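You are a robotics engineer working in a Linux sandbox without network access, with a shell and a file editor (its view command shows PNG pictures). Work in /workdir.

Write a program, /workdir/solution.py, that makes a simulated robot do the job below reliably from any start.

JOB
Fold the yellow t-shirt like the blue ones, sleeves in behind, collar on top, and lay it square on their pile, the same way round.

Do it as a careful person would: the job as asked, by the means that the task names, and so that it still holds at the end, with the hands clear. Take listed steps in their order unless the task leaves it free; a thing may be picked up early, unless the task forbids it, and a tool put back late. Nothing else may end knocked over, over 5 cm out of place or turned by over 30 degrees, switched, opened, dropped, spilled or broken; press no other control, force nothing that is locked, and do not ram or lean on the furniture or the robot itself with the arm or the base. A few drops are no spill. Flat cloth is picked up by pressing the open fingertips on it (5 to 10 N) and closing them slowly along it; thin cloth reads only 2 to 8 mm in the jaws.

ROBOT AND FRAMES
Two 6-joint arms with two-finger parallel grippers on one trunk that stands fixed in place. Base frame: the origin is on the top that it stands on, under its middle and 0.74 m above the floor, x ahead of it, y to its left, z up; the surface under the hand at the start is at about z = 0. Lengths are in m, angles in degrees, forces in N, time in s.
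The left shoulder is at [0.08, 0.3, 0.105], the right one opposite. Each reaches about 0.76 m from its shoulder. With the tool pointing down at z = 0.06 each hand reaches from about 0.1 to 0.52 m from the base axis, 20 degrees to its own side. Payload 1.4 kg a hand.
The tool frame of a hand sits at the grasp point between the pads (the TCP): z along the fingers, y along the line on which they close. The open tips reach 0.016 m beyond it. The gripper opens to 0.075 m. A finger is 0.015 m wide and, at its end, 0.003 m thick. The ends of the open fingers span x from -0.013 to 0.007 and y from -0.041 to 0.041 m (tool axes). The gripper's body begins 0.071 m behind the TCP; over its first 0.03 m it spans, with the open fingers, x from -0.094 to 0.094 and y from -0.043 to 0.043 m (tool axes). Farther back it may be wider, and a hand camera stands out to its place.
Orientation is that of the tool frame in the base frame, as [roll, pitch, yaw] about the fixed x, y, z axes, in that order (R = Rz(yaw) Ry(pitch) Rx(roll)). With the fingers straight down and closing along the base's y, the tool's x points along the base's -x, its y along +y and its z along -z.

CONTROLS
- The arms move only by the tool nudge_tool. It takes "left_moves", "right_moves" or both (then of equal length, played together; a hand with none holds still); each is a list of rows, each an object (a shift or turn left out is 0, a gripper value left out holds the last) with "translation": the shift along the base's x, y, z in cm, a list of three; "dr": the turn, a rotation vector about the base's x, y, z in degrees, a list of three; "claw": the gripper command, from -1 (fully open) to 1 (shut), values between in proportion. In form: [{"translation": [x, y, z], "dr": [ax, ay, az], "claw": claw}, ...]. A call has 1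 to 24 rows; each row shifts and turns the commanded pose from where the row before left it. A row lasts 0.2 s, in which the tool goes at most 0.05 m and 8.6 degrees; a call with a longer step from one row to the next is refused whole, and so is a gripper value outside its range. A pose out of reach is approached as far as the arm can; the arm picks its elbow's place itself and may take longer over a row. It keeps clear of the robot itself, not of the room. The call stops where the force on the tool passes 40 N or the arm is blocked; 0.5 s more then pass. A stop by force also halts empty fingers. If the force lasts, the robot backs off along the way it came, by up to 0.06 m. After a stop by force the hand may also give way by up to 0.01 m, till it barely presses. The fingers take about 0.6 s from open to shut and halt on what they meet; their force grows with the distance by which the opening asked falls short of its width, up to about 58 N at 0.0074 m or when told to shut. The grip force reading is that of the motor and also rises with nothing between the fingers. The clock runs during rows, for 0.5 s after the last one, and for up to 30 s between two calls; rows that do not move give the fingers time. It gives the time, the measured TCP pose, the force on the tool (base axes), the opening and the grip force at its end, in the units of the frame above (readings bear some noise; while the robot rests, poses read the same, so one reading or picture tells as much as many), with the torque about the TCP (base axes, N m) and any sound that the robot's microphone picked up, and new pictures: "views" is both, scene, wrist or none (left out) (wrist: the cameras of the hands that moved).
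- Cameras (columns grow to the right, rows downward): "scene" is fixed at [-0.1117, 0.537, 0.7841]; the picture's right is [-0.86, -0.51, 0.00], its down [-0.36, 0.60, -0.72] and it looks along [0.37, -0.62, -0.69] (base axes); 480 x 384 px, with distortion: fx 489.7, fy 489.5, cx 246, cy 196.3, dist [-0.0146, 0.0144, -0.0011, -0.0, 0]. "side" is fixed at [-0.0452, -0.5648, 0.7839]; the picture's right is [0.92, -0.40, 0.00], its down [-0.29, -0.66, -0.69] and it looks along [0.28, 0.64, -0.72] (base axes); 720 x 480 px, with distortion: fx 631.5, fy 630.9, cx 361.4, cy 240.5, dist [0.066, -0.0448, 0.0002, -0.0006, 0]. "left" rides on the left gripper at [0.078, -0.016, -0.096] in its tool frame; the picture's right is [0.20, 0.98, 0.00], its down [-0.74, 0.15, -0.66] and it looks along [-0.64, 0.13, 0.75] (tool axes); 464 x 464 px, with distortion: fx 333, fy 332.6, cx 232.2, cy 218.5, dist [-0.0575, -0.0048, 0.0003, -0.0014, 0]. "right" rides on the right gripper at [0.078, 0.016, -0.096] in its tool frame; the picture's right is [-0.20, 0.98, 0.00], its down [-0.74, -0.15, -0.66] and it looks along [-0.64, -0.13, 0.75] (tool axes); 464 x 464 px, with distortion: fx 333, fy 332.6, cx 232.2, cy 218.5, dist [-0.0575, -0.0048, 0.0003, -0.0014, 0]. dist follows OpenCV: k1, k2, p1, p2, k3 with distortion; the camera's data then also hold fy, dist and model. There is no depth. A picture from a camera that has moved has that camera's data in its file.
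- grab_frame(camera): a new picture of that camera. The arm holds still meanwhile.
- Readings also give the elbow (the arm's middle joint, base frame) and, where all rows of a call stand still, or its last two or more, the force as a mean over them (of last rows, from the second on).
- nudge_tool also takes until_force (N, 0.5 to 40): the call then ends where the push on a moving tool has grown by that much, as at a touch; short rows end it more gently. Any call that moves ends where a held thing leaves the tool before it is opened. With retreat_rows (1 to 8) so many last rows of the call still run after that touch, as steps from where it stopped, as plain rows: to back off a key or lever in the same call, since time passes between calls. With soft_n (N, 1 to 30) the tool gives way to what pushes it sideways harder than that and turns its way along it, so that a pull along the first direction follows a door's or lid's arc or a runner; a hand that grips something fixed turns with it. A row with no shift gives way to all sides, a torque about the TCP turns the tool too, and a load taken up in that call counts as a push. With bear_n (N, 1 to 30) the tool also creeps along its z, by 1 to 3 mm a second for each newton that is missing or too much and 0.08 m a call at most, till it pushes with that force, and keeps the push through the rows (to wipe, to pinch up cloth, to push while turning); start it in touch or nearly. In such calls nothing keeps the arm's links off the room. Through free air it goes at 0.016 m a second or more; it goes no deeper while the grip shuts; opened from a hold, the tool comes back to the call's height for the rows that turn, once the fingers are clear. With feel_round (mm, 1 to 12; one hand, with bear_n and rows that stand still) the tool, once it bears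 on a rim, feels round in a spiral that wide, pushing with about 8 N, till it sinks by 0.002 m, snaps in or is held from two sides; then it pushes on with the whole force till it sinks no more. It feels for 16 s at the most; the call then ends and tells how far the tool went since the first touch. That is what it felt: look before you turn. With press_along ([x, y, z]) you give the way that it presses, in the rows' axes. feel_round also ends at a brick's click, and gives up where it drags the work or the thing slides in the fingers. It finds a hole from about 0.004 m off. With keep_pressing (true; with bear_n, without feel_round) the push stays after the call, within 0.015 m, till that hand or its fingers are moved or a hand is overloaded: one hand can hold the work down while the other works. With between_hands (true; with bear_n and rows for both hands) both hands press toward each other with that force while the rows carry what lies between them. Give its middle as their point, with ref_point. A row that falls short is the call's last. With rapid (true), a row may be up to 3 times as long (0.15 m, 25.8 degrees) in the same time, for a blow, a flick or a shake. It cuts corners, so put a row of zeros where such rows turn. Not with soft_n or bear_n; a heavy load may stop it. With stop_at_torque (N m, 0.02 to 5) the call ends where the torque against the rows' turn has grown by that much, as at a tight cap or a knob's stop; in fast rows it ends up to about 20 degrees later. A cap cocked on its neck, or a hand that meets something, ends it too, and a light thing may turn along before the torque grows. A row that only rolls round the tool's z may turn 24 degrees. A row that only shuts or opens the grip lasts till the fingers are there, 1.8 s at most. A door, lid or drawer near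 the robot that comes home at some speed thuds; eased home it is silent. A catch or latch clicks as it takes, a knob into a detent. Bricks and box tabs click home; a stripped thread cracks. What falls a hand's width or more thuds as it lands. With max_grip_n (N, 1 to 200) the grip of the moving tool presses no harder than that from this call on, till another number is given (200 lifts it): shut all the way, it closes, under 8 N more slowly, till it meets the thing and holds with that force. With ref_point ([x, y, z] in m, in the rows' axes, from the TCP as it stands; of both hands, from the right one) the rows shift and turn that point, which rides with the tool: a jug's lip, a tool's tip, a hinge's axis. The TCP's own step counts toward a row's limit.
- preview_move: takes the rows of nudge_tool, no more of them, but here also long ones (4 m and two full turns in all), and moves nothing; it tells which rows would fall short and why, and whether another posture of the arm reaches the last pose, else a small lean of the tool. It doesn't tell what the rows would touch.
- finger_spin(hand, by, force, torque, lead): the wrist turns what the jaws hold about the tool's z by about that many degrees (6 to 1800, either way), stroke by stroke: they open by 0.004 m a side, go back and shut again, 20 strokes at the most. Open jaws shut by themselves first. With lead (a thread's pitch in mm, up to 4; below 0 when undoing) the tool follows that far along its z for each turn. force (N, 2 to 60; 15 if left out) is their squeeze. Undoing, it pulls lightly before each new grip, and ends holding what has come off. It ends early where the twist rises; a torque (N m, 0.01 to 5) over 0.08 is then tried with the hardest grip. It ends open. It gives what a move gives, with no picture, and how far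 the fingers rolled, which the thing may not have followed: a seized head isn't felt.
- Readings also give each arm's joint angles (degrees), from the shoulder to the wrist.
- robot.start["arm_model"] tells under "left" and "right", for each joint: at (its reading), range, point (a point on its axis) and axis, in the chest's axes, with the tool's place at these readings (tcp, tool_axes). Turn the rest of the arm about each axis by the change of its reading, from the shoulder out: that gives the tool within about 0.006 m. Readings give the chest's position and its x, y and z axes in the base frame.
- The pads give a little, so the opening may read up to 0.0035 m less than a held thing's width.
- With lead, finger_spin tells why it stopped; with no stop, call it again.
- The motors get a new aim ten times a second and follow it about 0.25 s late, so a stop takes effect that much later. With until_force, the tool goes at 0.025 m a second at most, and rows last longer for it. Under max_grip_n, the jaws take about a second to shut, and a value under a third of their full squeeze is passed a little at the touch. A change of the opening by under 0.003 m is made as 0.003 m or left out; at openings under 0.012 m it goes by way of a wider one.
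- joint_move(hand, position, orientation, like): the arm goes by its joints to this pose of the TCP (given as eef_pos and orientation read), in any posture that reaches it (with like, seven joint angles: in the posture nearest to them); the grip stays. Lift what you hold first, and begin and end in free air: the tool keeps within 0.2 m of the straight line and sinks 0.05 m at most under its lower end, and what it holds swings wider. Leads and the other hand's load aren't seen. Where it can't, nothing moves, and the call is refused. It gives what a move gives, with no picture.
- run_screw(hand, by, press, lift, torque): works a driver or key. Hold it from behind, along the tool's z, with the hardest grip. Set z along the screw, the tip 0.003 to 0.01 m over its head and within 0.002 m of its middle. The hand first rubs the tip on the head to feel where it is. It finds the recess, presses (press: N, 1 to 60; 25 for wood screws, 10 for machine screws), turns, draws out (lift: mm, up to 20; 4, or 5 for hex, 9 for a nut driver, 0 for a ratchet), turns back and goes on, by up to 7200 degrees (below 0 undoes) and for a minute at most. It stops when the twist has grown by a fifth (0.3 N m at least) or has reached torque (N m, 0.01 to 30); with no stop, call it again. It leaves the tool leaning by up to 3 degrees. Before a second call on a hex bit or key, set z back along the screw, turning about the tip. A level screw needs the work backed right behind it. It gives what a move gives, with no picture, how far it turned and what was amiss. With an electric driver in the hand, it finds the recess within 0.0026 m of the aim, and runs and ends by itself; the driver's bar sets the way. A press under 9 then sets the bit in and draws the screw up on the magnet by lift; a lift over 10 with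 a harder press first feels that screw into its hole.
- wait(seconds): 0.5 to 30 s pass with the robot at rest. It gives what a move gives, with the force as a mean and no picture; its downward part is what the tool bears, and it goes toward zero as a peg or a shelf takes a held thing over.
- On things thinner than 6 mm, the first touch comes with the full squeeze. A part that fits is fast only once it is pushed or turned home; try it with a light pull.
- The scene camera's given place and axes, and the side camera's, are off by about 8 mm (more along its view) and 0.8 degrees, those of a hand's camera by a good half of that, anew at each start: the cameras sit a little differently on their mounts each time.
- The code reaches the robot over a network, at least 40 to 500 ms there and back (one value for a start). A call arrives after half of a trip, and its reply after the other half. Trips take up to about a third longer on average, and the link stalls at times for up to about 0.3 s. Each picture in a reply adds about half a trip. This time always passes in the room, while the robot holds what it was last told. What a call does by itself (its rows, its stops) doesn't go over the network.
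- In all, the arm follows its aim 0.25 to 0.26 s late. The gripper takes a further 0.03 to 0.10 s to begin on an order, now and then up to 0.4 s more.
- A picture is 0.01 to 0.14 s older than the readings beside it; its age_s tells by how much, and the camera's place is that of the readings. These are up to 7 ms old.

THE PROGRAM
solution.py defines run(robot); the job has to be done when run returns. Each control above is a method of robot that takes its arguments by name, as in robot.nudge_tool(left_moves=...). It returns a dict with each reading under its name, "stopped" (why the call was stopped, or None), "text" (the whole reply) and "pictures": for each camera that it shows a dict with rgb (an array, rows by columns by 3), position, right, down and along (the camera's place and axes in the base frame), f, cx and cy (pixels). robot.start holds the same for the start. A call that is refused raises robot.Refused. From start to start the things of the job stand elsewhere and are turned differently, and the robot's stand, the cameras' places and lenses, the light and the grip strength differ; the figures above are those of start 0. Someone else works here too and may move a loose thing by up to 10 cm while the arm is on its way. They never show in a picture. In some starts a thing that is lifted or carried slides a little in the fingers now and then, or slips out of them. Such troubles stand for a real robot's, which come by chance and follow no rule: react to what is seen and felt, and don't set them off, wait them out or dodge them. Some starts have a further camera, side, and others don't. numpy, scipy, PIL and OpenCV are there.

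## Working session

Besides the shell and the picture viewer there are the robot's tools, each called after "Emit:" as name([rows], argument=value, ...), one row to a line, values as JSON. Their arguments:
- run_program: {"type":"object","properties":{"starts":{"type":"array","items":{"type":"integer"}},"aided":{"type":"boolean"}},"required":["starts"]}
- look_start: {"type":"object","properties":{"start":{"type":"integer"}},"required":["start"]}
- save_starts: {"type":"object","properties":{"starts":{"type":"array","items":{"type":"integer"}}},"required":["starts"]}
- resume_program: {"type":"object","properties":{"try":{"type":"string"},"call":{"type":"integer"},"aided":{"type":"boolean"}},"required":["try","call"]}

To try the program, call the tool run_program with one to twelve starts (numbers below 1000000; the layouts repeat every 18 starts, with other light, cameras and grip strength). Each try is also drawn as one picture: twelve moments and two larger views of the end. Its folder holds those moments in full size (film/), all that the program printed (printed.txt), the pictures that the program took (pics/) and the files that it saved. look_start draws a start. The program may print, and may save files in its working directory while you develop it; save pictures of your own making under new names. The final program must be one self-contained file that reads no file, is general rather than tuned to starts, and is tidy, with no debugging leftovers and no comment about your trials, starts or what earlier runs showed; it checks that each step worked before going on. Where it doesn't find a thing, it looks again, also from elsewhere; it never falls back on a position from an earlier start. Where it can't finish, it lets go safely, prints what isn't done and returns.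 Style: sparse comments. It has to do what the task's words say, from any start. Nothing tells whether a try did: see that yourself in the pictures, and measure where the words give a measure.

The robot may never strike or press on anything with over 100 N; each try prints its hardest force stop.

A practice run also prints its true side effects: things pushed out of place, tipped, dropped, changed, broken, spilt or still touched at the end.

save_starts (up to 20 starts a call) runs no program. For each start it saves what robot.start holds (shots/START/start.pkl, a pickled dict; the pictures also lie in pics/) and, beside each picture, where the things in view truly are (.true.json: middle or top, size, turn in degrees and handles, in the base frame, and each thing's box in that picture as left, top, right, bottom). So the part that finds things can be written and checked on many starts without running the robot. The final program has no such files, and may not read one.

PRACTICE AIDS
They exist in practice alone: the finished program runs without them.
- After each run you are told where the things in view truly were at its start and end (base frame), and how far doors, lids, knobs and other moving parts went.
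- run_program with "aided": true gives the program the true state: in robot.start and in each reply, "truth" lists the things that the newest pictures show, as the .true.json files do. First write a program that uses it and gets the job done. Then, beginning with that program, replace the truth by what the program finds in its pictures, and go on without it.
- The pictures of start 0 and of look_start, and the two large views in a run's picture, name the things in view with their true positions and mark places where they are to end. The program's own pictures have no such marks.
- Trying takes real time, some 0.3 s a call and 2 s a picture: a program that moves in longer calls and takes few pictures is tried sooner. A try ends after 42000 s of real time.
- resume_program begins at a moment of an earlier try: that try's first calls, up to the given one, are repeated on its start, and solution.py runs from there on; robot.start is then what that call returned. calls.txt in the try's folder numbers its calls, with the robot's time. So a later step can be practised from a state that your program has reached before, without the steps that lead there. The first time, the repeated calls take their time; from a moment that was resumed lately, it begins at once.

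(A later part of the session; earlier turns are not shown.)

```bash
cd /workdir && cat src/a_kin.py src/b_plan.py
```

```text
"""Spreads the yellow t-shirt, folds it and lays it on the pile of blue ones."""
from itertools import combinations, product

import cv2
import numpy as np
from scipy import ndimage
from scipy.optimize import least_squares, minimize
from scipy.spatial.transform import Rotation as Rot

HANDS = ('left', 'right')
SIDE = {'left': 1, 'right': -1}
UP = np.array([0, 0, 1.])


class Unfinished(Exception):
    pass


def unit(v):
    v = np.asarray(v, float)
    return v / (np.linalg.norm(v, axis=-1, keepdims=True) + 1e-12)


def dist(a, b):
    return np.linalg.norm(np.asarray(a) - b, axis=-1)


def dot(a, b):
    return (a * b).sum(-1)


def heading(a):
    return np.stack([np.cos(a), np.sin(a)], -1)


def angle(v):
    return np.arctan2(v[..., 1], v[..., 0])


def across(v):
    return np.stack([-v[..., 1], v[..., 0]], -1)


def rotated(p, a):
    c, s = np.cos(a), np.sin(a)
    return np.stack([c * p[..., 0] - s * p[..., 1], s * p[..., 0] + c * p[..., 1]], -1)


def wrap(a, period=2 * np.pi):
    return (a + period / 2) % period - period / 2


def at(p, z=0.):
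    p = np.asarray(p, float)
    return np.stack(np.broadcast_arrays(p[..., 0], p[..., 1], z), -1)


# Arm geometry. Joint angles are in degrees, without the fixed third reading.

LOW = np.array([-148, -88, 24, -88, 2, -118.])
HIGH = np.array([173, 118, 175, 88, 178, 118.])
UPPER_ARM, FOREARM, CRANK, WRIST = .264, .245, .06, .074
HAND = np.array([.044, 0, .1663])
TIP = np.array([-.003, 0, .016])
HAND_BALLS = np.array([[-.005, 0, -.002], [-.012, 0, -.045], [-.074, .026, -.076], [-.074, -.026, -.076],
                       [-.015, 0, -.088], [-.045, 0, -.13], [.04, 0, -.105], [.08, 0, -.11]])
RADII = np.array([.02, .03, .021, .021, .04, .033, .018, .023, .028, .05, .06, .05, .05, .06] + [.046] * 3 + [.06] * 3)
BULK = np.array([.021, .021, .04, .03, .018, .025, .025, .04, .04])
BASE = np.array([.05, .122, .062])
POLE = np.array([[-.01, 0, .03, .068], [-.012, 0, .086, .048]] + [[-.022 * i, 0, .1 + .05 * i, .034] for i in range(1, 10)])


def foot(h):
    return np.array([.06, .3 * SIDE[h], .105])


def forward(h, q):
    """TCP position, tool axes, and the shoulder, elbow, two wrist centres and wrist bracket."""
    s = SIDE[h]
    q = np.radians(q)[..., None]
    out = at(heading(-s * q[..., 0, 0]))
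    left = np.cross(UP, out)

    def link(a):
        return np.sin(a) * out + np.cos(a) * UP

    shoulder = foot(h) + .02 * out
    elbow = shoulder + UPPER_ARM * link(q[..., 1, :])
    a = q[..., 1, :] + q[..., 2, :]
    wrist = elbow + FOREARM * link(a) + CRANK * link(a - np.pi / 2)
    a = a + q[..., 3, :]
    palm = wrist + WRIST * link(a)
    b, c = s * (q[..., 4, :] - np.pi / 2), -s * q[..., 5, :]
    z, x = np.cos(b) * link(a) + np.sin(b) * left, link(a + np.pi / 2)
    x = np.cos(c) * x + np.sin(c) * np.cross(z, x)
    R = np.stack([x, np.cross(z, x), z], -1)
    bracket = palm + .02 * link(a) + .078 * link(a - np.pi / 2)
    return palm + R @ HAND, R, np.stack([shoulder, elbow, wrist, palm, bracket], -2)


def inverse(h, p, R):
    """Joint angles for a TCP pose; out of reach, the elbow comes out straight."""
    s, z = SIDE[h], R[..., 2]
    w = p - R @ HAND - foot(h)
    out = at(heading(angle(w)))
    b = np.arcsin(np.clip(dot(z, np.cross(UP, out)), -1, 1))
    a = (np.arctan2(dot(z, out), z[..., 2]) + 1.2) % (2 * np.pi) - 1.2
    r, t = dot(w, out) - .02 - WRIST * np.sin(a), w[..., 2] - WRIST * np.cos(a)
    fore = np.hypot(FOREARM, CRANK)
    k = np.arccos(np.clip((r * r + t * t - UPPER_ARM ** 2 - fore ** 2) / (2 * UPPER_ARM * fore), -1, 1))
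    q1 = np.arctan2(r, t) - np.arctan2(fore * np.sin(k), UPPER_ARM + fore * np.cos(k))
    q2 = k + np.arctan2(CRANK, FOREARM)
    x = np.cos(a)[..., None] * out - np.sin(a)[..., None] * UP
    c = np.arctan2(dot(R[..., 0], np.cross(z, x)), dot(R[..., 0], x))
    return np.degrees(np.stack([-s * angle(w), q1, q2, a - q1 - q2, s * b + np.pi / 2, -s * c], -1))


def slack(q):
    return np.minimum(q - LOW, HIGH - q)


def balls(p, R, joints):
    shoulder, elbow, wrist, palm, bracket = np.moveaxis(joints, -2, 0)
    arm = [bracket, palm, wrist] + [wrist + (elbow - wrist) * t for t in (.25, .5, .75)]
    arm += [elbow + (shoulder - elbow) * t for t in (0, .28, .56, .82, 1)] + [shoulder - .06 * UP]
    return np.concatenate([p[..., None, :] + HAND_BALLS @ np.swapaxes(R, -1, -2), np.stack(arm, -2)], -2)


def gaps_between(a, b):
    return (dist(a[..., :, None, :], b[..., None, :, :]) - RADII[:, None] - RADII).min(-1)


def gap_to_bases(p):
    d = np.stack([abs(p[..., 0] - .06), abs(abs(p[..., 1]) - .3), p[..., 2]], -1) - BASE
    return dist(np.maximum(d, 0), 0) + np.minimum(d.max(-1), 0)


def gaps_to_body(a):
    pole = (dist(a[..., :14, None, :], POLE[:, :3]) - RADII[:14, None] - POLE[:, 3]).min(-1)
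    own = (dist(a[..., :9, None, :], a[..., None, 15:, :]) - RADII[:9, None] - RADII[15:]).min(-1)
    return np.concatenate([pole, own, gap_to_bases(a[..., :9, :]) - RADII[:9]], -1)


# Motion planning. A move is a list of key poses for both hands, solved together in joint space.

PARKED = np.array([-25, -35, 100, 60, 90, 0.])
MARGIN = .012


def key(tip=None, jaws=None, firm=0, floor=-1., give=1e3, lean=None):
    """Fingertip place, closing direction and finger direction wanted of a hand, with their weights."""
    placed = tip is not None
    weights = np.array([(200, 2, 2, 1.), (1e3, 15, 4, 2), (1e3, 50, 4, 2)][firm] if lean is None else
                       [(200, 3, 5, 2.), (1e3, 6, 7, 2), (1e3, 50, 7, 2)][firm]) * placed
    weights[2] *= jaws is not None
    return np.r_[tip if placed else UP, (1, 0) if jaws is None else unit(jaws), -UP if lean is None else unit(lean),
                 weights, floor, PARKED, 1 / give]


def idle():
    return key(floor=.14, give=25)


def hinge(x):
    return np.maximum(x, 0)


def aim_errors(q, R, k):
    y = R[..., 1]
    return np.concatenate([k[..., 9:10] * y[..., 2:], k[..., 10:11] * dot(y[..., :2], across(k[..., 3:5]))[..., None],
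                           k[..., 11:12] * (R[..., 2] - k[..., 5:8]), hinge(8 - slack(q)),
                           hinge(50 - q[..., 2:3]) / 10], -1)


def arm_errors(h, q, k, ground, margin):
    p, R, joints = forward(h, q)
    tip, b = p + R @ TIP, balls(p, R, joints)
    low = ground(b[..., 2:11, :2], BULK) + BULK + .012 - b[..., 2:11, 2]
    errors = [k[..., 8:9] * (tip - k[..., :3]), aim_errors(q, R, k), 200 * hinge(k[..., 12:13] - tip[..., 2:]),
              (q - k[..., 13:19]) * k[..., 19:], 300 * hinge(margin - gaps_to_body(b)), 300 * hinge(low),
              300 * hinge(.04 - dot(joints[..., 3, :] - foot(h), unit(joints[..., 0, :] - foot(h))))[..., None]]
    return np.concatenate(errors, -1), b


def refine(Q, keys, ground, margin, ends=(None, None), stride=35):
    """Levenberg-Marquardt on all key poses at once. Q is keys by 12 joint angles."""
    n = len(Q)
    steps = np.diff(np.eye(n + 2), axis=0)[(ends[0] is None):n + 1 - (ends[1] is None)] / stride
    pads = [np.zeros(12) if e is None else e for e in ends]

    def errors(Q):
        (e1, b1), (e2, b2) = (arm_errors(h, Q[..., 6 * i:6 * i + 6], keys[h], ground, margin)
                              for i, h in enumerate(HANDS))
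        return np.concatenate([e1, e2, 300 * hinge(margin - gaps_between(b1, b2))], -1)

    def jerks(Q):
        return steps @ np.vstack([pads[0], Q, pads[1]])

    def total(Q):
        return (errors(Q) ** 2).sum() + (jerks(Q) ** 2).sum()

    smooth = np.kron(steps[:, 1:-1].T @ steps[:, 1:-1], np.eye(12))
    cost, damping = total(Q), .01
    for _ in range(25):
        e = errors(Q + np.vstack([np.zeros(12), .02 * np.eye(12)])[:, None])
        J = (e[1:] - e[0]).transpose(1, 0, 2) / .02
        H = smooth.copy()
        for i in range(n):
            H[12 * i:12 * i + 12, 12 * i:12 * i + 12] += J[i] @ J[i].T
        slope = (np.einsum('nij,nj->ni', J, e[0]) + steps[:, 1:-1].T @ jerks(Q)).ravel()
        for _ in range(7):
            trial = Q - np.linalg.solve(H + damping * np.eye(12 * n), slope).reshape(n, 12)
            gain = cost - total(trial)
            if gain > 0:
                Q, cost, damping = trial, cost - gain, damping / 4
                break
            damping *= 5
        if gain < .002 * cost and damping < .01 or gain <= 0:
            break
    return Q, cost


def tool_axes(jaws, tilt, lean=0., towards=None):
    """Fingers down and closing along the azimuth `jaws`, tilted about that line, then leant towards a heading."""
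    y = at(heading(jaws))
    z = np.sin(tilt)[..., None] * np.cross(y, UP) - np.cos(tilt)[..., None] * UP
    R = np.stack([np.cross(y, z), np.broadcast_to(y, z.shape), z], -1)
    return R if towards is None else Rot.from_rotvec(lean[:, None] * np.cross(towards, UP)).as_matrix() @ R


def guesses(h, keys, twist):
    """Rough joint paths for one hand, one for each way round of the jaws, the better first."""
    keys = [np.r_[k[:3], heading(angle(k[3:5]) + twist), k[5:]] for k in keys]
    turn, tilt, lean = np.radians(list(product(range(-90, 91, 30), range(-50, 81, 10), range(0, 81, 16)))).T
    found = []
    for flip in (0, np.pi):
        path, total = [], 0
        for k in keys:
            if not k[8]:
                path.append(k[13:19])
                continue
            out = unit(at(k[:2] - foot(h)[:2]))
            R = tool_axes((angle(k[3:5]) if k[10] else angle(out) + np.pi / 2) + flip + turn, tilt, lean, out)
            q = inverse(h, k[:3] - R @ TIP, R)
            cost = (aim_errors(q, R, k) ** 2).sum(-1) + (((q - path[-1]) / 35) ** 2).sum(-1) if path else \
                (aim_errors(q, R, k) ** 2).sum(-1) + turn ** 2
            path.append(q[cost.argmin()])
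            total += cost.min()
        found.append((total, np.clip(path, LOW, HIGH)))
    found.sort(key=lambda f: f[0])
    return [path for total, path in found if total < found[0][0] + 25]


def solve(keys, ground, margin, fine=(), close=False):
    """Postures for the keys of one hand or both, with one more halfway to each key listed in `fine`."""
    n = len(next(iter(keys.values())))
    for ks in keys.values():
        for a, b in zip(ks, ks[1:]):
            b[3:5] *= 1 if a[3:5] @ b[3:5] >= 0 else -1
    twists, stride = ((0, .5, -.5), 15) if close else ((0,), 35)
    starts = [np.hstack(pair) for twist in twists for pair in product(
        *(guesses(h, keys[h], twist) if h in keys else [np.tile(PARKED, (n, 1))] for h in HANDS))]
    keys = {h: np.array(keys.get(h, [idle()] * n)) for h in HANDS}
    found = sorted((refine(Q, keys, ground, margin, stride=stride) for Q in starts), key=lambda f: f[1])[:3]
    if len(fine):
        keys = {h: halved(k, fine) for h, k in keys.items()}
        found = [refine(halved(Q, fine), keys, ground, margin, stride=.7 * stride) for Q, _ in found]
    return min(found, key=lambda f: f[1] + 4e4 * hinge(.005 - clearance(between(f[0]))))


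def halved(rows, fine):
    return np.insert(rows, fine, (rows[fine - 1] + rows[fine]) / 2, 0)


def between(Q):
    return np.linspace(Q, Q[np.r_[1:len(Q), -1]], 4, endpoint=False)


def tips(Q):
    poses = [forward(h, Q[..., 6 * i:6 * i + 6]) for i, h in enumerate(HANDS)]
    return np.stack([p + R @ TIP for p, R, _ in poses], -2)


def clearance(Q):
    a, b = (balls(*forward(h, Q[..., 6 * i:6 * i + 6])) for i, h in enumerate(HANDS))
    limits = slack(Q.reshape(-1, 6)).min()
    return min(gaps_between(a, b).min(), gaps_to_body(a).min(), gaps_to_body(b).min(), limits / 200)


def transit(start, end, ground, margin):
    """A clear joint path between two postures in free air."""
    n = int(abs(end - start).max() / 14) + 3
    t = np.linspace(0, 1, n + 2)[1:-1, None]
    heights = np.minimum(tips(start)[:, 2], tips(end)[:, 2])
    keys = {h: np.array([key(floor=min(z, .14))] * n) for h, z in zip(HANDS, heights)}
    found = []
    for detours in ((0, 0), (.5, .5), (.8, 0), (0, .8)):
        bulge = np.repeat(detours, 6) * np.sin(np.pi * t)
        Q = (start + (end - start) * t) * (1 - bulge) + np.tile(PARKED, 2) * bulge
        Q, cost = refine(Q, keys, ground, margin + .004, (start, end), 20)
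        lack = hinge(min(.007, clearance(np.array([start, end]))) - clearance(between(np.vstack([start, Q, end]))))
        found.append((cost + 4e4 * lack, Q))
        if lack < .001:
            break
    return np.vstack([min(found, key=lambda f: f[0])[1], end])


def reach_table():
    """How awkward a level pinch is, by distance from the arm's foot and by the jaws' angle to that line."""
    r, jaws, tilt = np.meshgrid(np.arange(0, 1, .01), np.radians(np.arange(0, 181, 10)),
                                np.radians(np.arange(-28, 37, 4)), indexing='ij')
    cost = 99.
    for turn, flip in product((0, -.3, .3, -.6, .6), (0, np.pi)):
        R = tool_axes(jaws + turn + flip, tilt)
        q = inverse('left', at(foot('left')[:2] + r[..., None] * (1, 0)) - R @ TIP, R)
        awkward = (tilt / .65) ** 2 + 4 * turn ** 2 + hinge(8 - slack(q).min(-1)) / 2
        awkward[:26] += (hinge(MARGIN - gaps_to_body(balls(*forward('left', q[:26]))).min(-1)) / .006) ** 2
        cost = np.minimum(cost, awkward.min(-1))
    r = r[..., 0]
    return cost + (hinge(.2 - r) / .06) ** 2 + (hinge(r - .57) / .025) ** 2


REACH = reach_table()


def reach_cost(h, p, jaws=None):
    out = p - foot(h)[:2]
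    turn = 90 + 0 * p[..., 0] if jaws is None else np.degrees(angle(jaws) - angle(out)) % 180
    cost = REACH[np.round(dist(out, 0) * 100).astype(int).clip(0, 99), np.round(turn / 10).astype(int)]
    cramped = hinge(.15 - dist(p, 0)) / .018, hinge(.08 - p[..., 0]) / .025, hinge(.065 - gap_to_bases(at(p))) / .01
    return cost + sum(c ** 2 for c in cramped)


def crossing_cost(left, right):
    """Grows as the arms, reaching for these two places, come in each other's way."""
    def gap(p, a, b):
        return dist(p, a + (b - a) * np.clip(dot(p - a, b - a) / (dot(b - a, b - a) + 1e-9), 0, 1)[..., None])

    a, b = foot('left')[:2], foot('right')[:2]
    cost = 50 * ((angle(left - a) < angle(right - a)) & (angle(right - b) > angle(left - b)))
    for p, arm in ((left, (b, right)), (right, (a, left))):
        apart = gap(p, *arm)
        cost = cost + np.maximum(hinge(np.clip(.75 * dist(left, right), .08, .16) - apart) / .015,
                                 hinge(.126 + .44 * hinge(dist(*arm) - .43) - apart) / .036) ** 2
    return cost


def holding_cost(hands, places, jaws):
    """Cost of holding one or two places with these hands."""
    cost = sum(reach_cost(*part) for part in zip(hands, places, jaws))
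    return cost + (crossing_cost(*(places[hands.index(h)] for h in HANDS)) if len(hands) == 2 else 0)


def choices(count):
    return [HANDS, HANDS[::-1]] if count == 2 else [(h,) for h in HANDS]


def easiest(*stations):
    """Least cost of taking the same hands through stations of (places, jaws)."""
    return np.minimum(*(sum(holding_cost(hands, *s) for s in stations) for hands in choices(len(stations[0][0]))))


def wrist_turn(h, start, jaws, end, turn):
    """Cost of the wrist's roll for turning the jaws by an angle on the way between two places."""
    bearings = [angle(p - foot(h)[:2]) for p in (start, end)]
    first, roll = wrap(angle(jaws) - bearings[0] + np.pi / 2, np.pi), turn - wrap(bearings[1] - bearings[0])
    most = np.min([np.maximum(abs(first + a), abs(first + a + roll)) for a in (-np.pi, 0, np.pi)], 0)
    return (hinge(most - 1.8) / .1) ** 2
```

```bash
cd /workdir && cat src/c_cam.py src/d_rig.py
```

```text
# Cameras. Every picture is mapped onto one grid on the table: rows run along x, columns along y.

CELL = .002
ORIGIN = np.array([-.1, -.62])
GRID = ORIGIN + CELL * np.stack(np.mgrid[:430, :620], -1)
TO_STAND = np.minimum(dist(GRID, 0) - .07, gap_to_bases(at(GRID)))
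PAST_FINGERS = np.array([(0, 0), (464, 0), (464, 322), (337, 172), (299, 176), (286, 336), (235, 336), (215, 364),
                         (130, 360), (165, 148), (127, 135), (0, 243)])
OPEN_FINGERS = np.array(list(product([-.005], (-.04, .04), (.005, -.035))))
JOINT_DOUBT = np.array([.4, .5, .5, 2.2, 2.2, 2.4])
PLAY = np.array([.3, .2, .2, .25, .25, .25])


def cells(p):
    return (np.asarray(p)[..., :2] - ORIGIN) / CELL


def lookup(field, p):
    i = ((p - ORIGIN) / CELL + .5).astype(np.int32)
    return field[i[..., 0].clip(0, field.shape[0] - 1), i[..., 1].clip(0, field.shape[1] - 1)]


def fill(*polygons):
    mask = np.zeros(GRID.shape[:2], np.uint8)
    for polygon in polygons:
        cv2.fillPoly(mask, [np.round(cells(polygon)[:, ::-1] * 8).astype(np.int32)], 1, shift=3)
    return mask > 0


def morph(mask, op, radius):
    disc = cv2.getStructuringElement(cv2.MORPH_ELLIPSE, (2 * round(radius / CELL) + 1,) * 2)
    return cv2.morphologyEx(mask.astype(np.uint8), op, disc) > 0


def depth_in(mask):
    """Distance to the mask's edge, positive inside."""
    inside, outside = (cv2.distanceTransform(m.astype(np.uint8), cv2.DIST_L2, 5) for m in (mask, ~mask))
    return np.clip((inside - outside) * CELL, -1, 1)


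def largest(mask):
    n, labels, stats, _ = cv2.connectedComponentsWithStats(mask.astype(np.uint8))
    return labels == 1 + stats[1:, 4].argmax() if n > 1 else mask


def blur(a, sigma, weight=None):
    if weight is None:
        return cv2.GaussianBlur(a.astype(np.float32), (0, 0), sigma)
    return blur(a * weight, sigma) / (blur(weight, sigma) + 1e-4)


def backlash(h, q):
    """The shoulder falls back through its play when the arm's weight lies behind it."""
    p, _, joints = forward(h, q)
    weight = dot(np.array([1.1, .7, .9, .2]) @ (np.vstack([joints[1:4], p]) - joints[0]), unit(joints[0] - foot(h)))
    return np.array([0, -.55 * (weight < 0), 0, 0, 0, 0])


class View:
    def __init__(self, name, reply):
        picture = reply['pictures'][name]
        self.name, self.rgb = name, np.ascontiguousarray(picture['rgb'])
        self.lens = picture['f'], picture.get('fy', picture['f']), picture['cx'], picture['cy']
        self.distortion = picture.get('dist', np.zeros(5))
        u, _, v = np.linalg.svd([picture[k] for k in ('right', 'down', 'along')])
        self.read = self.eye, self.axes = np.array(picture['position'], float), u @ v
        self.open = np.ones(self.rgb.shape[:2], np.uint8)
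        if name in HANDS:
            self.joints = np.delete(reply[name + '_joint angles'], 2)
            self.backlash = backlash(name, self.joints)
            outline = (PAST_FINGERS - (232, 0)) * (SIDE[name], 1) + (232, 0)
            self.open = cv2.fillPoly(0 * self.open, [outline], 1)
        rows, columns = np.indices(self.open.shape)[:, ::4, ::4]
        sight = unit(at(np.stack([columns, rows], -1) - self.lens[2:], self.lens[0])) @ self.axes
        for h in HANDS:
            p, R, joints = forward(h, np.delete(reply[h + '_joint angles'], 2))
            first = 20 * (h == name)
            body = np.vstack([p + OPEN_FINGERS @ R.T, balls(p, R, joints)])[first:] - self.eye
            radii = np.r_[[.03] * 4, RADII.clip(.035, .05)][first:]
            hidden = (hinge(sight @ body.T) ** 2 > dot(body, body) - radii ** 2).any(-1)
            self.open &= cv2.resize(1 - hidden.astype(np.uint8), self.open.shape[::-1])

    def corrected(self, own, arm=None):
        """Camera place and axes, given the errors of this view and of its arm in standard deviations."""
        eye, axes = self.read
        if self.name not in HANDS:
            return eye + .006 * own[:3], axes @ Rot.from_rotvec(.009 * own[3:]).as_matrix()
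        p0, R0, _ = forward(self.name, self.joints)
        p, R, _ = forward(self.name, self.joints + JOINT_DOUBT * arm[:6] + PLAY * own + self.backlash)
        mount = Rot.from_rotvec(.005 * arm[12:]).as_matrix()
        return p + .004 * arm[6:9] + R @ ((eye - p0) @ R0 + .003 * arm[9:12]), axes @ R0 @ mount @ R.T

    def pixels(self, P):
        X = (P - self.eye) @ self.axes.T
        x, y = np.moveaxis(X[..., :2] / np.maximum(X[..., 2:], 1e-3), -1, 0).clip(-1.5, 1.5)
        (k1, k2, p1, p2, k3), (fx, fy, cx, cy), r = self.distortion, self.lens, x * x + y * y
        g = 1 + r * (k1 + r * (k2 + r * k3))
        return (fx * (x * g + 2 * p1 * x * y + p2 * (r + 2 * x * x)) + cx,
                fy * (y * g + p1 * (r + 2 * y * y) + 2 * p2 * x * y) + cy)

    def warp(self, image, P):
        u, v = self.pixels(P)
        return cv2.remap(image, u.astype(np.float32), v.astype(np.float32), cv2.INTER_LINEAR)

    def overhead(self, z=0.):
        """The picture laid on the grid at height z, and where it shows the grid."""
        P = at(GRID, z)
        seen = (self.warp(self.open * 255, P) > 250) & (dist(P, self.eye) < 3 * self.eye[2])
        return self.warp(self.rgb, P), seen & ((P - self.eye) @ self.axes[2] > .05)

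    def rays(self, p):
        X = (at(p) - self.eye) @ self.axes.T
        return X / X[:, 2:]


def grain(view):
    """The table's grain as this view shows it, with even contrast."""
    image, seen = view.overhead()
    r, g, b = np.moveaxis(image.astype(np.float32) + 4, -1, 0)
    wood = morph((r > 1.03 * g) & (g > 1.05 * b) & (b > .42 * g) & (g > 30), cv2.MORPH_CLOSE, .002)
    wood = morph(wood & seen, cv2.MORPH_ERODE, .004)
    shade = np.log(g + b)
    lines = (blur(shade, .9, wood) - blur(shade, 5, wood)) * wood
    return lines / np.sqrt(blur(lines ** 2, 18, wood) + 1e-5), wood


def landmarks(view):
    lines, wood = grain(view)
    sift = cv2.SIFT_create(2500, contrastThreshold=.03, edgeThreshold=25)
    points, looks = sift.detectAndCompute(np.clip(128 + 50 * lines, 0, 255).astype(np.uint8),
                                          morph(wood, cv2.MORPH_ERODE, .004).astype(np.uint8))
    data = np.array([(*k.pt[::-1], np.radians(k.angle), np.log(k.size)) for k in points]).reshape(-1, 4)
    return ORIGIN + CELL * data[:, :2], looks, data[:, 2], data[:, 3]


def pair_up(a, b):
    if min(len(a[0]), len(b[0])) < 15:
        return None
    unlike = (a[1] ** 2).sum(1)[:, None] + (b[1] ** 2).sum(1) - 2 * a[1] @ b[1].T
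    for axis in range(2):
        unlike[abs(a[0][:, axis, None] - b[0][:, axis]) > .11] = np.inf
    j = unlike.argmin(1)
    i = np.nonzero((unlike.argmin(0)[j] == np.arange(len(j))) & (unlike.min(1) < 300 ** 2)
                   & (abs(wrap(a[2] - b[2][j])) < .45) & (abs(a[3] - b[3][j]) < .4))[0]
    if len(i) < 15:
        return None
    _, agree = cv2.findHomography(a[0][i], b[0][j[i]], cv2.RANSAC, .004, maxIters=4000)
    if agree is None or agree.sum() < max(14, .15 * len(i)):
        return None
    i = i[agree.ravel() > 0]
    i = i[np.linspace(0, len(i) - 1, min(len(i), 40)).astype(int)]
    return a[0][i], b[0][j[i]]


def calibrate(views):
    """Bundle adjustment on the table's grain. Returns each arm's errors and moves the views to their true places."""
    marks = [landmarks(v) for v in views]
    links = []
    for i, j in combinations(np.argsort([v.eye[2] for v in views]), 2):
        pair = pair_up(marks[i], marks[j])
        if pair is not None:
            links.append((np.full(len(pair[0]), i), np.full(len(pair[0]), j), views[i].rays(pair[0]),
                          views[j].rays(pair[1])))
    x = np.zeros(30 + 6 * len(views))

    def poses(x):
        arms = dict(zip(HANDS, x[:30].reshape(2, 15)))
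        return [v.corrected(own, arms.get(v.name)) for v, own in zip(views, x[30:].reshape(-1, 6))]

    def misfit(flat):
        eyes, axes = flat[:, :3], flat[:, 3:].reshape(-1, 3, 3)
        d = np.einsum('ni,nij->nj', near_rays, axes[near])
        X = np.einsum('nij,nj->ni', axes[far], eyes[near] - d * eyes[near, 2:] / d[:, 2:] - eyes[far])
        return X[:, :2] / X[:, 2:] - far_rays[:, :2]

    def errors(x):
        return misfit(np.array([np.r_[eye, axes.ravel()] for eye, axes in poses(x)]))

    if links:
        near, far, near_rays, far_rays = map(np.concatenate, zip(*links))
        for i, spread in enumerate((.05, .02, .01, .005, .003, .003, .003)):
            e = errors(x)
            if i in (0, 2):
                J = np.stack([errors(x + d) - e for d in .01 * np.eye(len(x))], -1).reshape(-1, len(x)) / .01
            w = np.repeat(1 / (spread ** 2 + (e ** 2).sum(1) / 2), 2)
            x = x - np.linalg.solve((J.T * w) @ J + np.eye(len(x)), (J.T * w) @ e.ravel() + x)
    for v, (eye, axes) in zip(views, poses(x)):
        v.eye, v.axes = eye, axes
    return dict(zip(HANDS, x[:30].reshape(2, 15)))


def register(view, marks, arm):
    """Takes up the play of the joints by fitting a hand camera's view to the known grain of the table."""
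    pair = pair_up(landmarks(view), marks)
    if pair is None:
        return
    rays = view.rays(pair[0])

    def errors(own):
        view.eye, view.axes = view.corrected(own, arm)
        return np.r_[np.arcsinh((view.rays(pair[1]) - rays)[:, :2].ravel() / .004), own]

    errors(least_squares(errors, np.zeros(6), max_nfev=15).x)


def table_top(views):
    """The convex region in which pairs of views agree on the grain."""
    grains = [grain(v) for v in views]
    agree = np.zeros(GRID.shape[:2], bool)
    for (u, (a, wa)), (v, (b, wb)) in combinations(zip(views, grains), 2):
        if dist(u.eye, v.eye) > .15:
            both = wa & wb
            likeness = blur(a * b * both, 6) / np.sqrt(blur(a * a * both, 6) * blur(b * b * both, 6) + 1e-3)
            agree |= morph((likeness > .62) & both, cv2.MORPH_OPEN, .016)
    agree = largest(morph(agree, cv2.MORPH_DILATE, .02)) & agree
    points = np.vstack([GRID[agree], [(-.05, .36), (-.05, -.36), (.12, .36), (.12, -.36), (.45, 0)]])
    hull = fill(cv2.convexHull(points.astype(np.float32))[:, 0])
    return depth_in(hull) > .022


class Colours:
    """Yellowness, blueness, redness and brightness of a view laid on the grid, set against the table's colour."""

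    def __init__(self, view, z):
        image, seen = view.overhead(z)
        r, g, b = np.moveaxis(np.log(blur(image, .6) + 4), -1, 0)
        glare = image[..., 0] > 250
        wood = seen & ~glare & (r - b > .4) & (g > 3.6) & (g - b - .8 * (r - g) < .6) & (dist(GRID, (.28, 0)) < .38)
        red, warm = (np.median((r - g)[wood]), np.median((g - b)[wood])) if wood.any() else (.3, .45)
        self.red = np.where(glare, hinge(r - g - red), r - g - red)
        self.yellow = (g - b - warm - .8 * self.red - 2.5 * hinge(-.2 - self.red)) * (g > 2.9)
        self.blue, self.light, self.seen = (b - r) * (g > 3.1), g, seen & (image[..., 1] < 250)


def clutter(views):
    """Where things lie that are neither table nor t-shirt."""
    maps = [Colours(v, .015) for v in views]
    odd = sum((abs(m.red) > .17) & (m.yellow < .2) & (m.blue < 0) & m.seen for m in maps)
    odd = (odd > .7 * sum(m.seen for m in maps)) & (odd > 1) & (TO_STAND > .03)
    return morph(morph(odd, cv2.MORPH_CLOSE, .008), cv2.MORPH_OPEN, .018)


class Frame:
    """Axes on the table; also takes arrays of them."""

    def __init__(self, origin, u, v):
        self.origin, self.u, self.v = origin, u, v

    def __call__(self, p):
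        return self.origin + self.direction(p)

    def __getitem__(self, i):
        return Frame(self.origin[i], self.u[i], self.v[i])

    def direction(self, d):
        return d[0] * self.u + d[1] * self.v

    def own(self, p):
        return (p - self.origin) @ np.array([self.u, self.v]).T


def upright(origin, v):
    return Frame(origin, -across(v), v)


def fit_box(points, way):
    """Middle, direction (the one nearest to `way`) and size of the tightest rectangle round nearly all points."""
    turns = heading(angle(way) + np.radians(np.arange(-45, 45, .5)))
    spans = np.array([np.percentile(points @ t.T, (2, 98), axis=0) for t in (across(turns), turns)])
    sizes = (spans[:, 1] - spans[:, 0]) / .96
    best = sizes.prod(0).argmin()
    return spans[..., best].mean(1) @ [across(turns[best]), turns[best]], turns[best], sizes[:, best]


def nearby(origin, v, reach, turn):
    """Frames shifted and turned a little from this one, and how far each has moved."""
    x, y, a = (g.ravel() for g in np.meshgrid(*(np.linspace(-d, d, n) for d, n in ((reach, 31), (reach, 31), (turn, 21)))))
    return upright(origin + np.c_[x, y], rotated(v, a)), dist(np.c_[x, y, .15 * a], 0)


def symmetric(half):
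    return np.vstack([half, half[-2::-1] * (-1, 1)])


def along(polygon, step):
    ends = np.vstack([polygon, polygon[:1]])
    run = np.r_[0, np.cumsum(dist(ends[1:], ends[:-1]))]
    return np.stack([np.interp(np.arange(0, run[-1], step), run, c) for c in ends.T], -1)


def folded_pattern():
    """Places on a folded t-shirt that look bright or dark: either side of its edge and of its collar's seam."""
    edge = along(symmetric(np.array([(.073, -.086), (.081, .068), (.057, .079), (.045, .095), (0, .088)])), .013)
    seam = symmetric(np.array([(.05, .068), (.042, .056), (.033, .046), (.023, .039), (.012, .034), (0, .033)]))
    inward = unit((0, .085) - seam)
    parts = ((.94 * edge, 1), (1.06 * edge, -1), (.6 * edge[::2], .7), (seam, -4), (seam + .01 * inward, 2),
             (seam - .01 * inward, 2))
    return np.vstack([np.c_[points, np.full(len(points), weight)] for points, weight in parts])


class Pile:
    """The blue pile, by the middle of its top t-shirt and the direction of that one's collar."""
    HEIGHT, SIZE, PATTERN = .04, np.array([.18, .199]), folded_pattern()

    def __init__(self, views, table, before=None):
        maps = [Colours(v, .036) for v in views]
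        blue = [(m.blue > -.04) & m.seen for m in maps]
        bare = sum((m.blue < -.15) & (m.yellow < .15) & m.seen for m in maps)
        seen = sum(m.seen for m in maps)
        relief = sum((blur(m.light, 1, k) - blur(m.light, 5, k)).clip(-.05, .05) * k for m, k in zip(maps, blue))
        relief = (20 * relief - bare) / (seen + .3)
        self.mask = (sum((m.blue > .03) & m.seen for m in maps) > .6 * seen) & morph(table, cv2.MORPH_DILATE, .05)
        self.mask = largest(morph(self.mask, cv2.MORPH_OPEN, .008))

        def search(middle, way, reach, turn):
            frames, _ = nearby(middle, way, reach, turn)
            field = blur(relief, max(.6, 14 * reach))
            score = sum(weight * lookup(field, frames(p)) for *p, weight in self.PATTERN) / len(self.PATTERN)
            if before:
                score -= .8 * dist(frames.origin, before.middle) + .1 * dist(frames.v, before.way)
            return score.max(), frames.origin[score.argmax()], frames.v[score.argmax()]

        if before:
            found = [search(before.middle, before.way, *span) for span in ((.03, .2), (.12, .6))]
        else:
            middle = GRID[self.mask if self.mask.any() else table].mean(0)
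            found = [search(middle, heading(a), .04, .4) for a in np.arange(8) * np.pi / 4]
        self.score, self.middle, self.way = max((search(*f[1:], .01, .06) for f in found), key=lambda f: f[0])
        self.frame = upright(self.middle, self.way)
        self.shown = ((sum(blue) + bare)[self.outside(GRID) < .01] > 0).mean()

    def outside(self, p):
        d = abs(self.frame.own(p[..., :2])) - self.SIZE / 2
        return dist(hinge(d), 0) + np.minimum(d.max(-1), 0)


# The robot. Postures are kept as true joint angles; the calibrated errors are taken off when commanding.

OPEN, SHUT = -1., 1.
BITE = .025


class Grasp:
    """A pinch at the cloth's edge, with one finger outside it and one on it."""

    def __init__(self, edge, inward):
        self.edge, self.inward, self.held = edge, inward, edge + BITE * inward


def rows_between(Q):
    """Shifts and turns of both hands from each posture to the next."""
    poses = [forward(h, Q[:, 6 * i:6 * i + 6]) for i, h in enumerate(HANDS)]
    return (np.array([np.diff(p, axis=0) for p, _, _ in poses]),
            np.array([Rot.from_matrix(R[1:] @ R[:-1].transpose(0, 2, 1)).as_rotvec(degrees=True) for _, R, _ in poses]))


def moves(Q, claws):
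    return {h + '_moves': [dict(translation=(100 * d).tolist(), dr=w.tolist(), claw=float(np.clip(c, -1, 1)))
                           for d, w, c in zip(*rows)] for h, *rows in zip(HANDS, *rows_between(Q), np.transpose(claws))}


class Rig:
    def __init__(self, robot):
        self.robot, self.reply = robot, robot.start
        self.errors = {h: np.zeros(15) for h in HANDS}
        self.claws = np.full(2, OPEN)
        self.pile, self.marks, self.adrift = None, None, False
        self.sync()
        self.lookouts = [self.overhead_postures(h) for h in HANDS]

    def offsets(self):
        return np.concatenate([JOINT_DOUBT * self.errors[h][:6] for h in HANDS])

    def readings(self):
        return np.concatenate([np.delete(self.reply[h + '_joint angles'], 2) for h in HANDS])

    def sync(self):
        self.commanded = self.readings()

    def posture(self):
        return self.commanded + self.offsets()

    def shift(self, h):
        return .004 * self.errors[h][6:9]

    def ground(self, p, spread=0.):
        """Height of what lies within `spread` of the places p, with a soft edge."""
        if self.pile is None:
            return 0 * p[..., 0]
        return Pile.HEIGHT * np.clip((spread + .008 - self.pile.outside(p)) / (.003 + .7 * spread), 0, 1)

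    def hazard(self, edge, inward):
        """From 0 to 1 as the fingers of a pinch come near the pile's side or near other things."""
        gaps = np.array([self.pile.outside(edge + t * inward) for t in (-.014, .01, .031)])
        astride = np.minimum(hinge(.036 - gaps.min(0)), hinge(gaps[2] + .018)) / .012
        return np.maximum(astride.clip(0, 1), lookup(self.clutter, edge))

    def reachable(self, Q):
        Q = np.vstack([self.commanded, Q - self.offsets()])
        Q = Q[np.unique(np.linspace(0, len(Q) - 1, 25).round().astype(int))]
        try:
            return 'short' not in self.robot.preview_move(**moves(Q, [self.claws] * 24))['text']
        except self.robot.Refused:
            return True

    def play(self, steps, views='none'):
        """Runs steps of (posture, claws, metres a row, least rows). False if the robot stopped on the way."""
        Q, claws = [self.commanded], [self.claws]
        for goal, grip, pace, count in steps:
            while True:
                part = np.linspace(Q[-1], goal - self.offsets(), count + 1)
                shifts, turns = rows_between(part)
                if dist(shifts, 0).max() <= pace and dist(turns, 0).max() <= 8.5:
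                    break
                count += 1
            Q += list(part[1:])
            claws += list(np.linspace(claws[-1], claws[-1] if grip is None else grip, count + 1)[1:])
        for first in range(0, len(Q) - 1, 24):
            last = min(first + 24, len(Q) - 1)
            self.reply = self.robot.nudge_tool(views=views if last == len(Q) - 1 else 'none',
                                               **moves(np.array(Q[first:last + 1]), claws[first + 1:last + 1]))
            self.commanded, self.claws = Q[last], claws[last]
            if self.reply['stopped'] or 'out of reach' in self.reply['text']:
                self.sync()
                self.adrift = True
                return False
        return True

    def route(self, goal, claws=None, margin=MARGIN):
        return [(q, claws, .049, 1) for q in transit(self.posture(), goal, self.ground, margin)]

    def pose_for_pictures(self, goal):
        return self.play(self.route(goal, [OPEN, OPEN]) + [(goal, None, .01, 2)], views='wrist')

    def let_go(self):
        """Opens both hands and lifts them clear."""
        self.play([(self.posture(), [OPEN, OPEN], .02, 1)])
        for _ in range(2):
            q = self.posture()
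            keys = {h: np.array([key(at(p, max(p[2], .12)))]) for h, p in zip(HANDS, tips(q))}
            if self.play([(refine(q[None], keys, self.ground, .02, (q, None))[0][0], None, .025, 1)]):
                break

    def reset(self):
        """After a stop the commanded pose is in doubt, so it is set anew."""
        for i, h in enumerate(HANDS):
            q = self.commanded[6 * i:6 * i + 6]
            p, R, _ = forward(h, q)
            try:
                self.reply = self.robot.joint_move(hand=h, position=p.tolist(), like=np.insert(q, 2, 0).tolist(),
                                                   orientation=Rot.from_matrix(R).as_euler('xyz', True).tolist())
            except self.robot.Refused:
                continue
        self.adrift = False

    def stops(self, h, grasp, path, sweep):
        """Places and jaw directions of one hand from above its pinch to above its release, and how firm each is."""
        z, (last, inward) = self.ground(grasp.held), path[-1]
        press = z - np.clip(.05 * dist(grasp.edge, foot(h)[:2]), .01, .02)
        a, b = (grasp.edge + t * grasp.inward for t in (.009, .021 if z else .014))
        out = at(-inward)
        last = at(last, max(last[2], *(self.ground(last + t * out, .02) + .008 for t in (-.02, .02, .06))))
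        away = last + .04 * out + .002 * UP if sweep else last + .005 * out + .025 * UP
        pinch = [(at(a, z + .09), 0), (at(a, z + .028), 2), (at(a, press + .004), 2), (at(b, press), 2),
                 (at(b, z + .022), 0)]
        return ([(p, grasp.inward, firm) for p, firm in pinch] + [(*stop, 0) for stop in path[:-1]]
                + [(last, inward, 1), (last + .004 * out, inward, 1), (away, inward, 0), (away + .09 * UP, inward, 0)])

    def postures(self, grasps, path, sweep=True, margin=MARGIN):
        """Postures for pinching the cloth, taking it along the path and letting go. None if the arms can't."""
        stops = {h: self.stops(h, g, [stop[h] for stop in path], sweep) for h, g in grasps.items()}
        places = np.array([[stop[0] - self.shift(h) for stop in stops[h]] for h in stops])
        towards = places[::-1] - places
        close = len(grasps) == 2 and dist(towards[0, 3], 0) < .18
        keys = {h: [key(p, *stop[1:], lean=.3 * unit(d) - UP if close else None)
                    for stop, p, d in zip(stops[h], places[i], towards[i])] for i, h in enumerate(stops)}
        fine = np.arange(5, 4 + len(path))
        Q, cost = solve(keys, self.ground, margin, fine, close)
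        wanted, got = halved(places.transpose(1, 0, 2), fine), tips(Q)[:, [HANDS.index(h) for h in stops]]
        miss = dist(got, wanted).max(1)
        strain = abs(dist(got[:, 0], got[:, -1]) - dist(wanted[:, 0], wanted[:, -1]))[:-2].max()
        tilt = max(abs(forward(h, Q[3].reshape(2, 6)[HANDS.index(h)])[1][2, 1]) for h in grasps)
        log('plan', {h: (g.edge, np.degrees(angle(g.inward)).round().item()) for h, g in grasps.items()}, 'margin', margin, 'cost %.0f clear %.3f 1 tilt %.2f jump %.0f' % (cost, clearance(between(Q)), tilt, abs(np.diff(Q, axis=0)).max()), 'miss %.3f at %d strain %.3f' % (miss.max(), miss.argmax(), strain))
        if (miss[[2, 3, -4]].max() < .007 and miss.max() < .04 and strain < (.012 if close else .025) and tilt < .13
                and clearance(between(Q)) > 0):
            return Q
        return None

    def plan(self, grasps, path, sweep):
        """Postures that the robot agrees to, and the margin that it takes for that."""
        for margin in (MARGIN, .018, .026):
            Q = self.postures(grasps, path, sweep, margin)
            if Q is None:
                break
            if self.reachable(np.vstack([transit(self.posture(), Q[0], self.ground, margin), Q[1:]])):
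                return Q, margin
        return None

    def handle(self, hands, Q, margin, pace=.04, turn_back=False):
        """Carries out a plan. Gives the hands that kept their hold to the end, or None if a pinch caught nothing."""
        ready, shut = ([c if h in hands else OPEN for h in HANDS] for c in (-.2, SHUT))
        pinched = (self.play(self.route(Q[0], ready, margin) + [(Q[1], None, .04, 1)], views='wrist')
                   and self.play([(Q[2], None, .015, 1), (Q[3], shut, .01, 5), (Q[3] + .05 * (Q[4] - Q[3]), None, .01, 2),
                                  (Q[4], None, .02, 1)], views='wrist'))
        if not pinched or self.holding(hands) != hands:
            log('MISSED')
            self.let_go()
            return None
        steps = [(q, None, pace, 1) for q in Q[5:-4]]
        steps += [(Q[-4], None, .02, 2), (Q[-3], ready, .01, 3), (Q[-2], None, .014, 1), (Q[-1], None, .04, 1)]
        if self.play(steps):
            return hands
        log('LOST')
        kept = self.holding(hands)
        done = dist(tips(Q[5:-3]), tips(self.posture())).sum(-1).argmin()
        self.claws = np.where([h in kept for h in HANDS], SHUT, OPEN)
        back = [(q, None, pace, 1) for q in Q[done + 4:3:-1]]
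        if not self.play(back if turn_back else steps[done + 1:]) or turn_back:
            self.let_go()
        return kept if kept != hands else ()

    def holding(self, hands):
        return tuple(h for h in hands if .0008 < self.reply[h + '_opening'] < .02)

    def view(self, name):
        if name not in self.reply['pictures']:
            self.reply = self.robot.grab_frame(camera=name)
        view = View(name, self.reply)
        view.eye, view.axes = view.corrected(np.zeros(6), self.errors[name])
        if self.marks:
            register(view, self.marks, self.errors[name])
        return view

    def overhead_postures(self, h):
        """Postures in which the hand's camera looks down from high up, with that camera's place and axes."""
        Q = np.array([(a, b, c, 80, d, e) for a, (b, c), d, e in product(
            range(-50, 61, 10), ((-38, 86), (-26, 82), (-12, 76), (3, 66), (17, 50)), range(42, 139, 8),
            (-108, -75, 75, 108))])
        view = View(h, self.robot.start)
        p0, R0, _ = forward(h, view.joints)
        p, R, joints = forward(h, Q)
        eyes, axes = p + R @ ((view.eye - p0) @ R0), view.axes @ R0 @ R.transpose(0, 2, 1)
        body = balls(p, R, joints)
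        good = (eyes[:, 2] > .42) & (axes[:, 2, 2] < -.8) & (gaps_to_body(body).min(-1) > .03)
        return Q[good], eyes[good], axes[good], body[good], view

    def best_lookout(self, points, earlier):
        """The pair of overhead postures that adds most to what has been seen of the points."""
        ranked, now = [], self.posture().reshape(2, 6)
        counts = sum(lookup(v.overhead()[1], points) for v in earlier) + np.zeros(len(points))
        for (Q, eyes, axes, body, view), q in zip(self.lookouts, now):
            d = at(points) - eyes[:, None]
            X = d @ axes.transpose(0, 2, 1)
            uv = (X[..., :2] / X[..., 2:].clip(.05) * view.lens[0] + view.lens[2:]).astype(int).clip(0, 463)
            free = np.pad(cv2.erode(view.open, np.ones((21, 21), np.uint8))[10:-10, 10:-10], 10)
            shown = free[uv[..., 1], uv[..., 0]] * (-unit(d)[..., 2])
            effort = abs(Q - q).max(-1) / 5000 + sum(hinge(.1 - dist(eyes, v.eye)) for v in earlier)
            top = np.argsort(effort - (shown / (1 + counts)).mean(-1))[:90]
            ranked.append((Q[top], shown[top], body[top], effort[top]))
        (Qa, a, body_a, effort_a), (Qb, b, body_b, effort_b) = ranked
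        worth = (1 - np.exp(-1.5 * (counts + a[:, None] + b))).mean(-1) - effort_a[:, None] - effort_b
        worth -= gaps_between(body_a[:, None], body_b).min(-1) < .05
        i, j = np.unravel_index(worth.argmax(), worth.shape)
        return np.r_[Qa[i], Qb[j]]

    def look(self, region, earlier=()):
        """Two pictures from above that show as much as they can of the region."""
        stride = max(1, int(np.sqrt(region.sum() / 500)))
        points = GRID[::stride, ::stride][region[::stride, ::stride]]
        for _ in range(3):
            if self.pose_for_pictures(self.best_lookout(points, earlier)):
                break
        views = [self.view(h) for h in HANDS]
        if self.adrift:
            self.reset()
        return views

    def survey(self):
        """Calibrates the arms and cameras, and finds the table and the pile."""
        views = [View(name, self.robot.start) for name in self.robot.start['pictures']]
        region = (dist(GRID, (.25, 0)) < .45) & (GRID[..., 0] > .06) & (GRID[..., 0] < .62)
        above = self.look(region)
        above += self.look(region, above)
        for y, jaws in ((.17, (1, .3)), (.2, (-.7, 1))):
            Q, _ = solve({h: [key((.27, y * s, .2), (jaws[0], jaws[1] * s), lean=(0, .35 * s, -1))]
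                          for h, s in SIDE.items()}, self.ground, MARGIN)
            self.pose_for_pictures(Q[0])
            views += [self.view(h) for h in HANDS]
        self.errors = calibrate(views + above)
        self.marks = [np.concatenate(part) for part in zip(*map(landmarks, above))]
        self.table = table_top(views + above)
        self.clutter = morph(clutter(views + above), cv2.MORPH_DILATE, .03)
        for _ in range(4):
            pile = Pile(above, self.table)
            if pile.whole:
                self.pile = pile
                return above
            above += self.look(morph(pile.mask, cv2.MORPH_DILATE, .12) if pile.mask.any() else self.table, above)
        raise Unfinished('the pile of blue t-shirts was not found')
```

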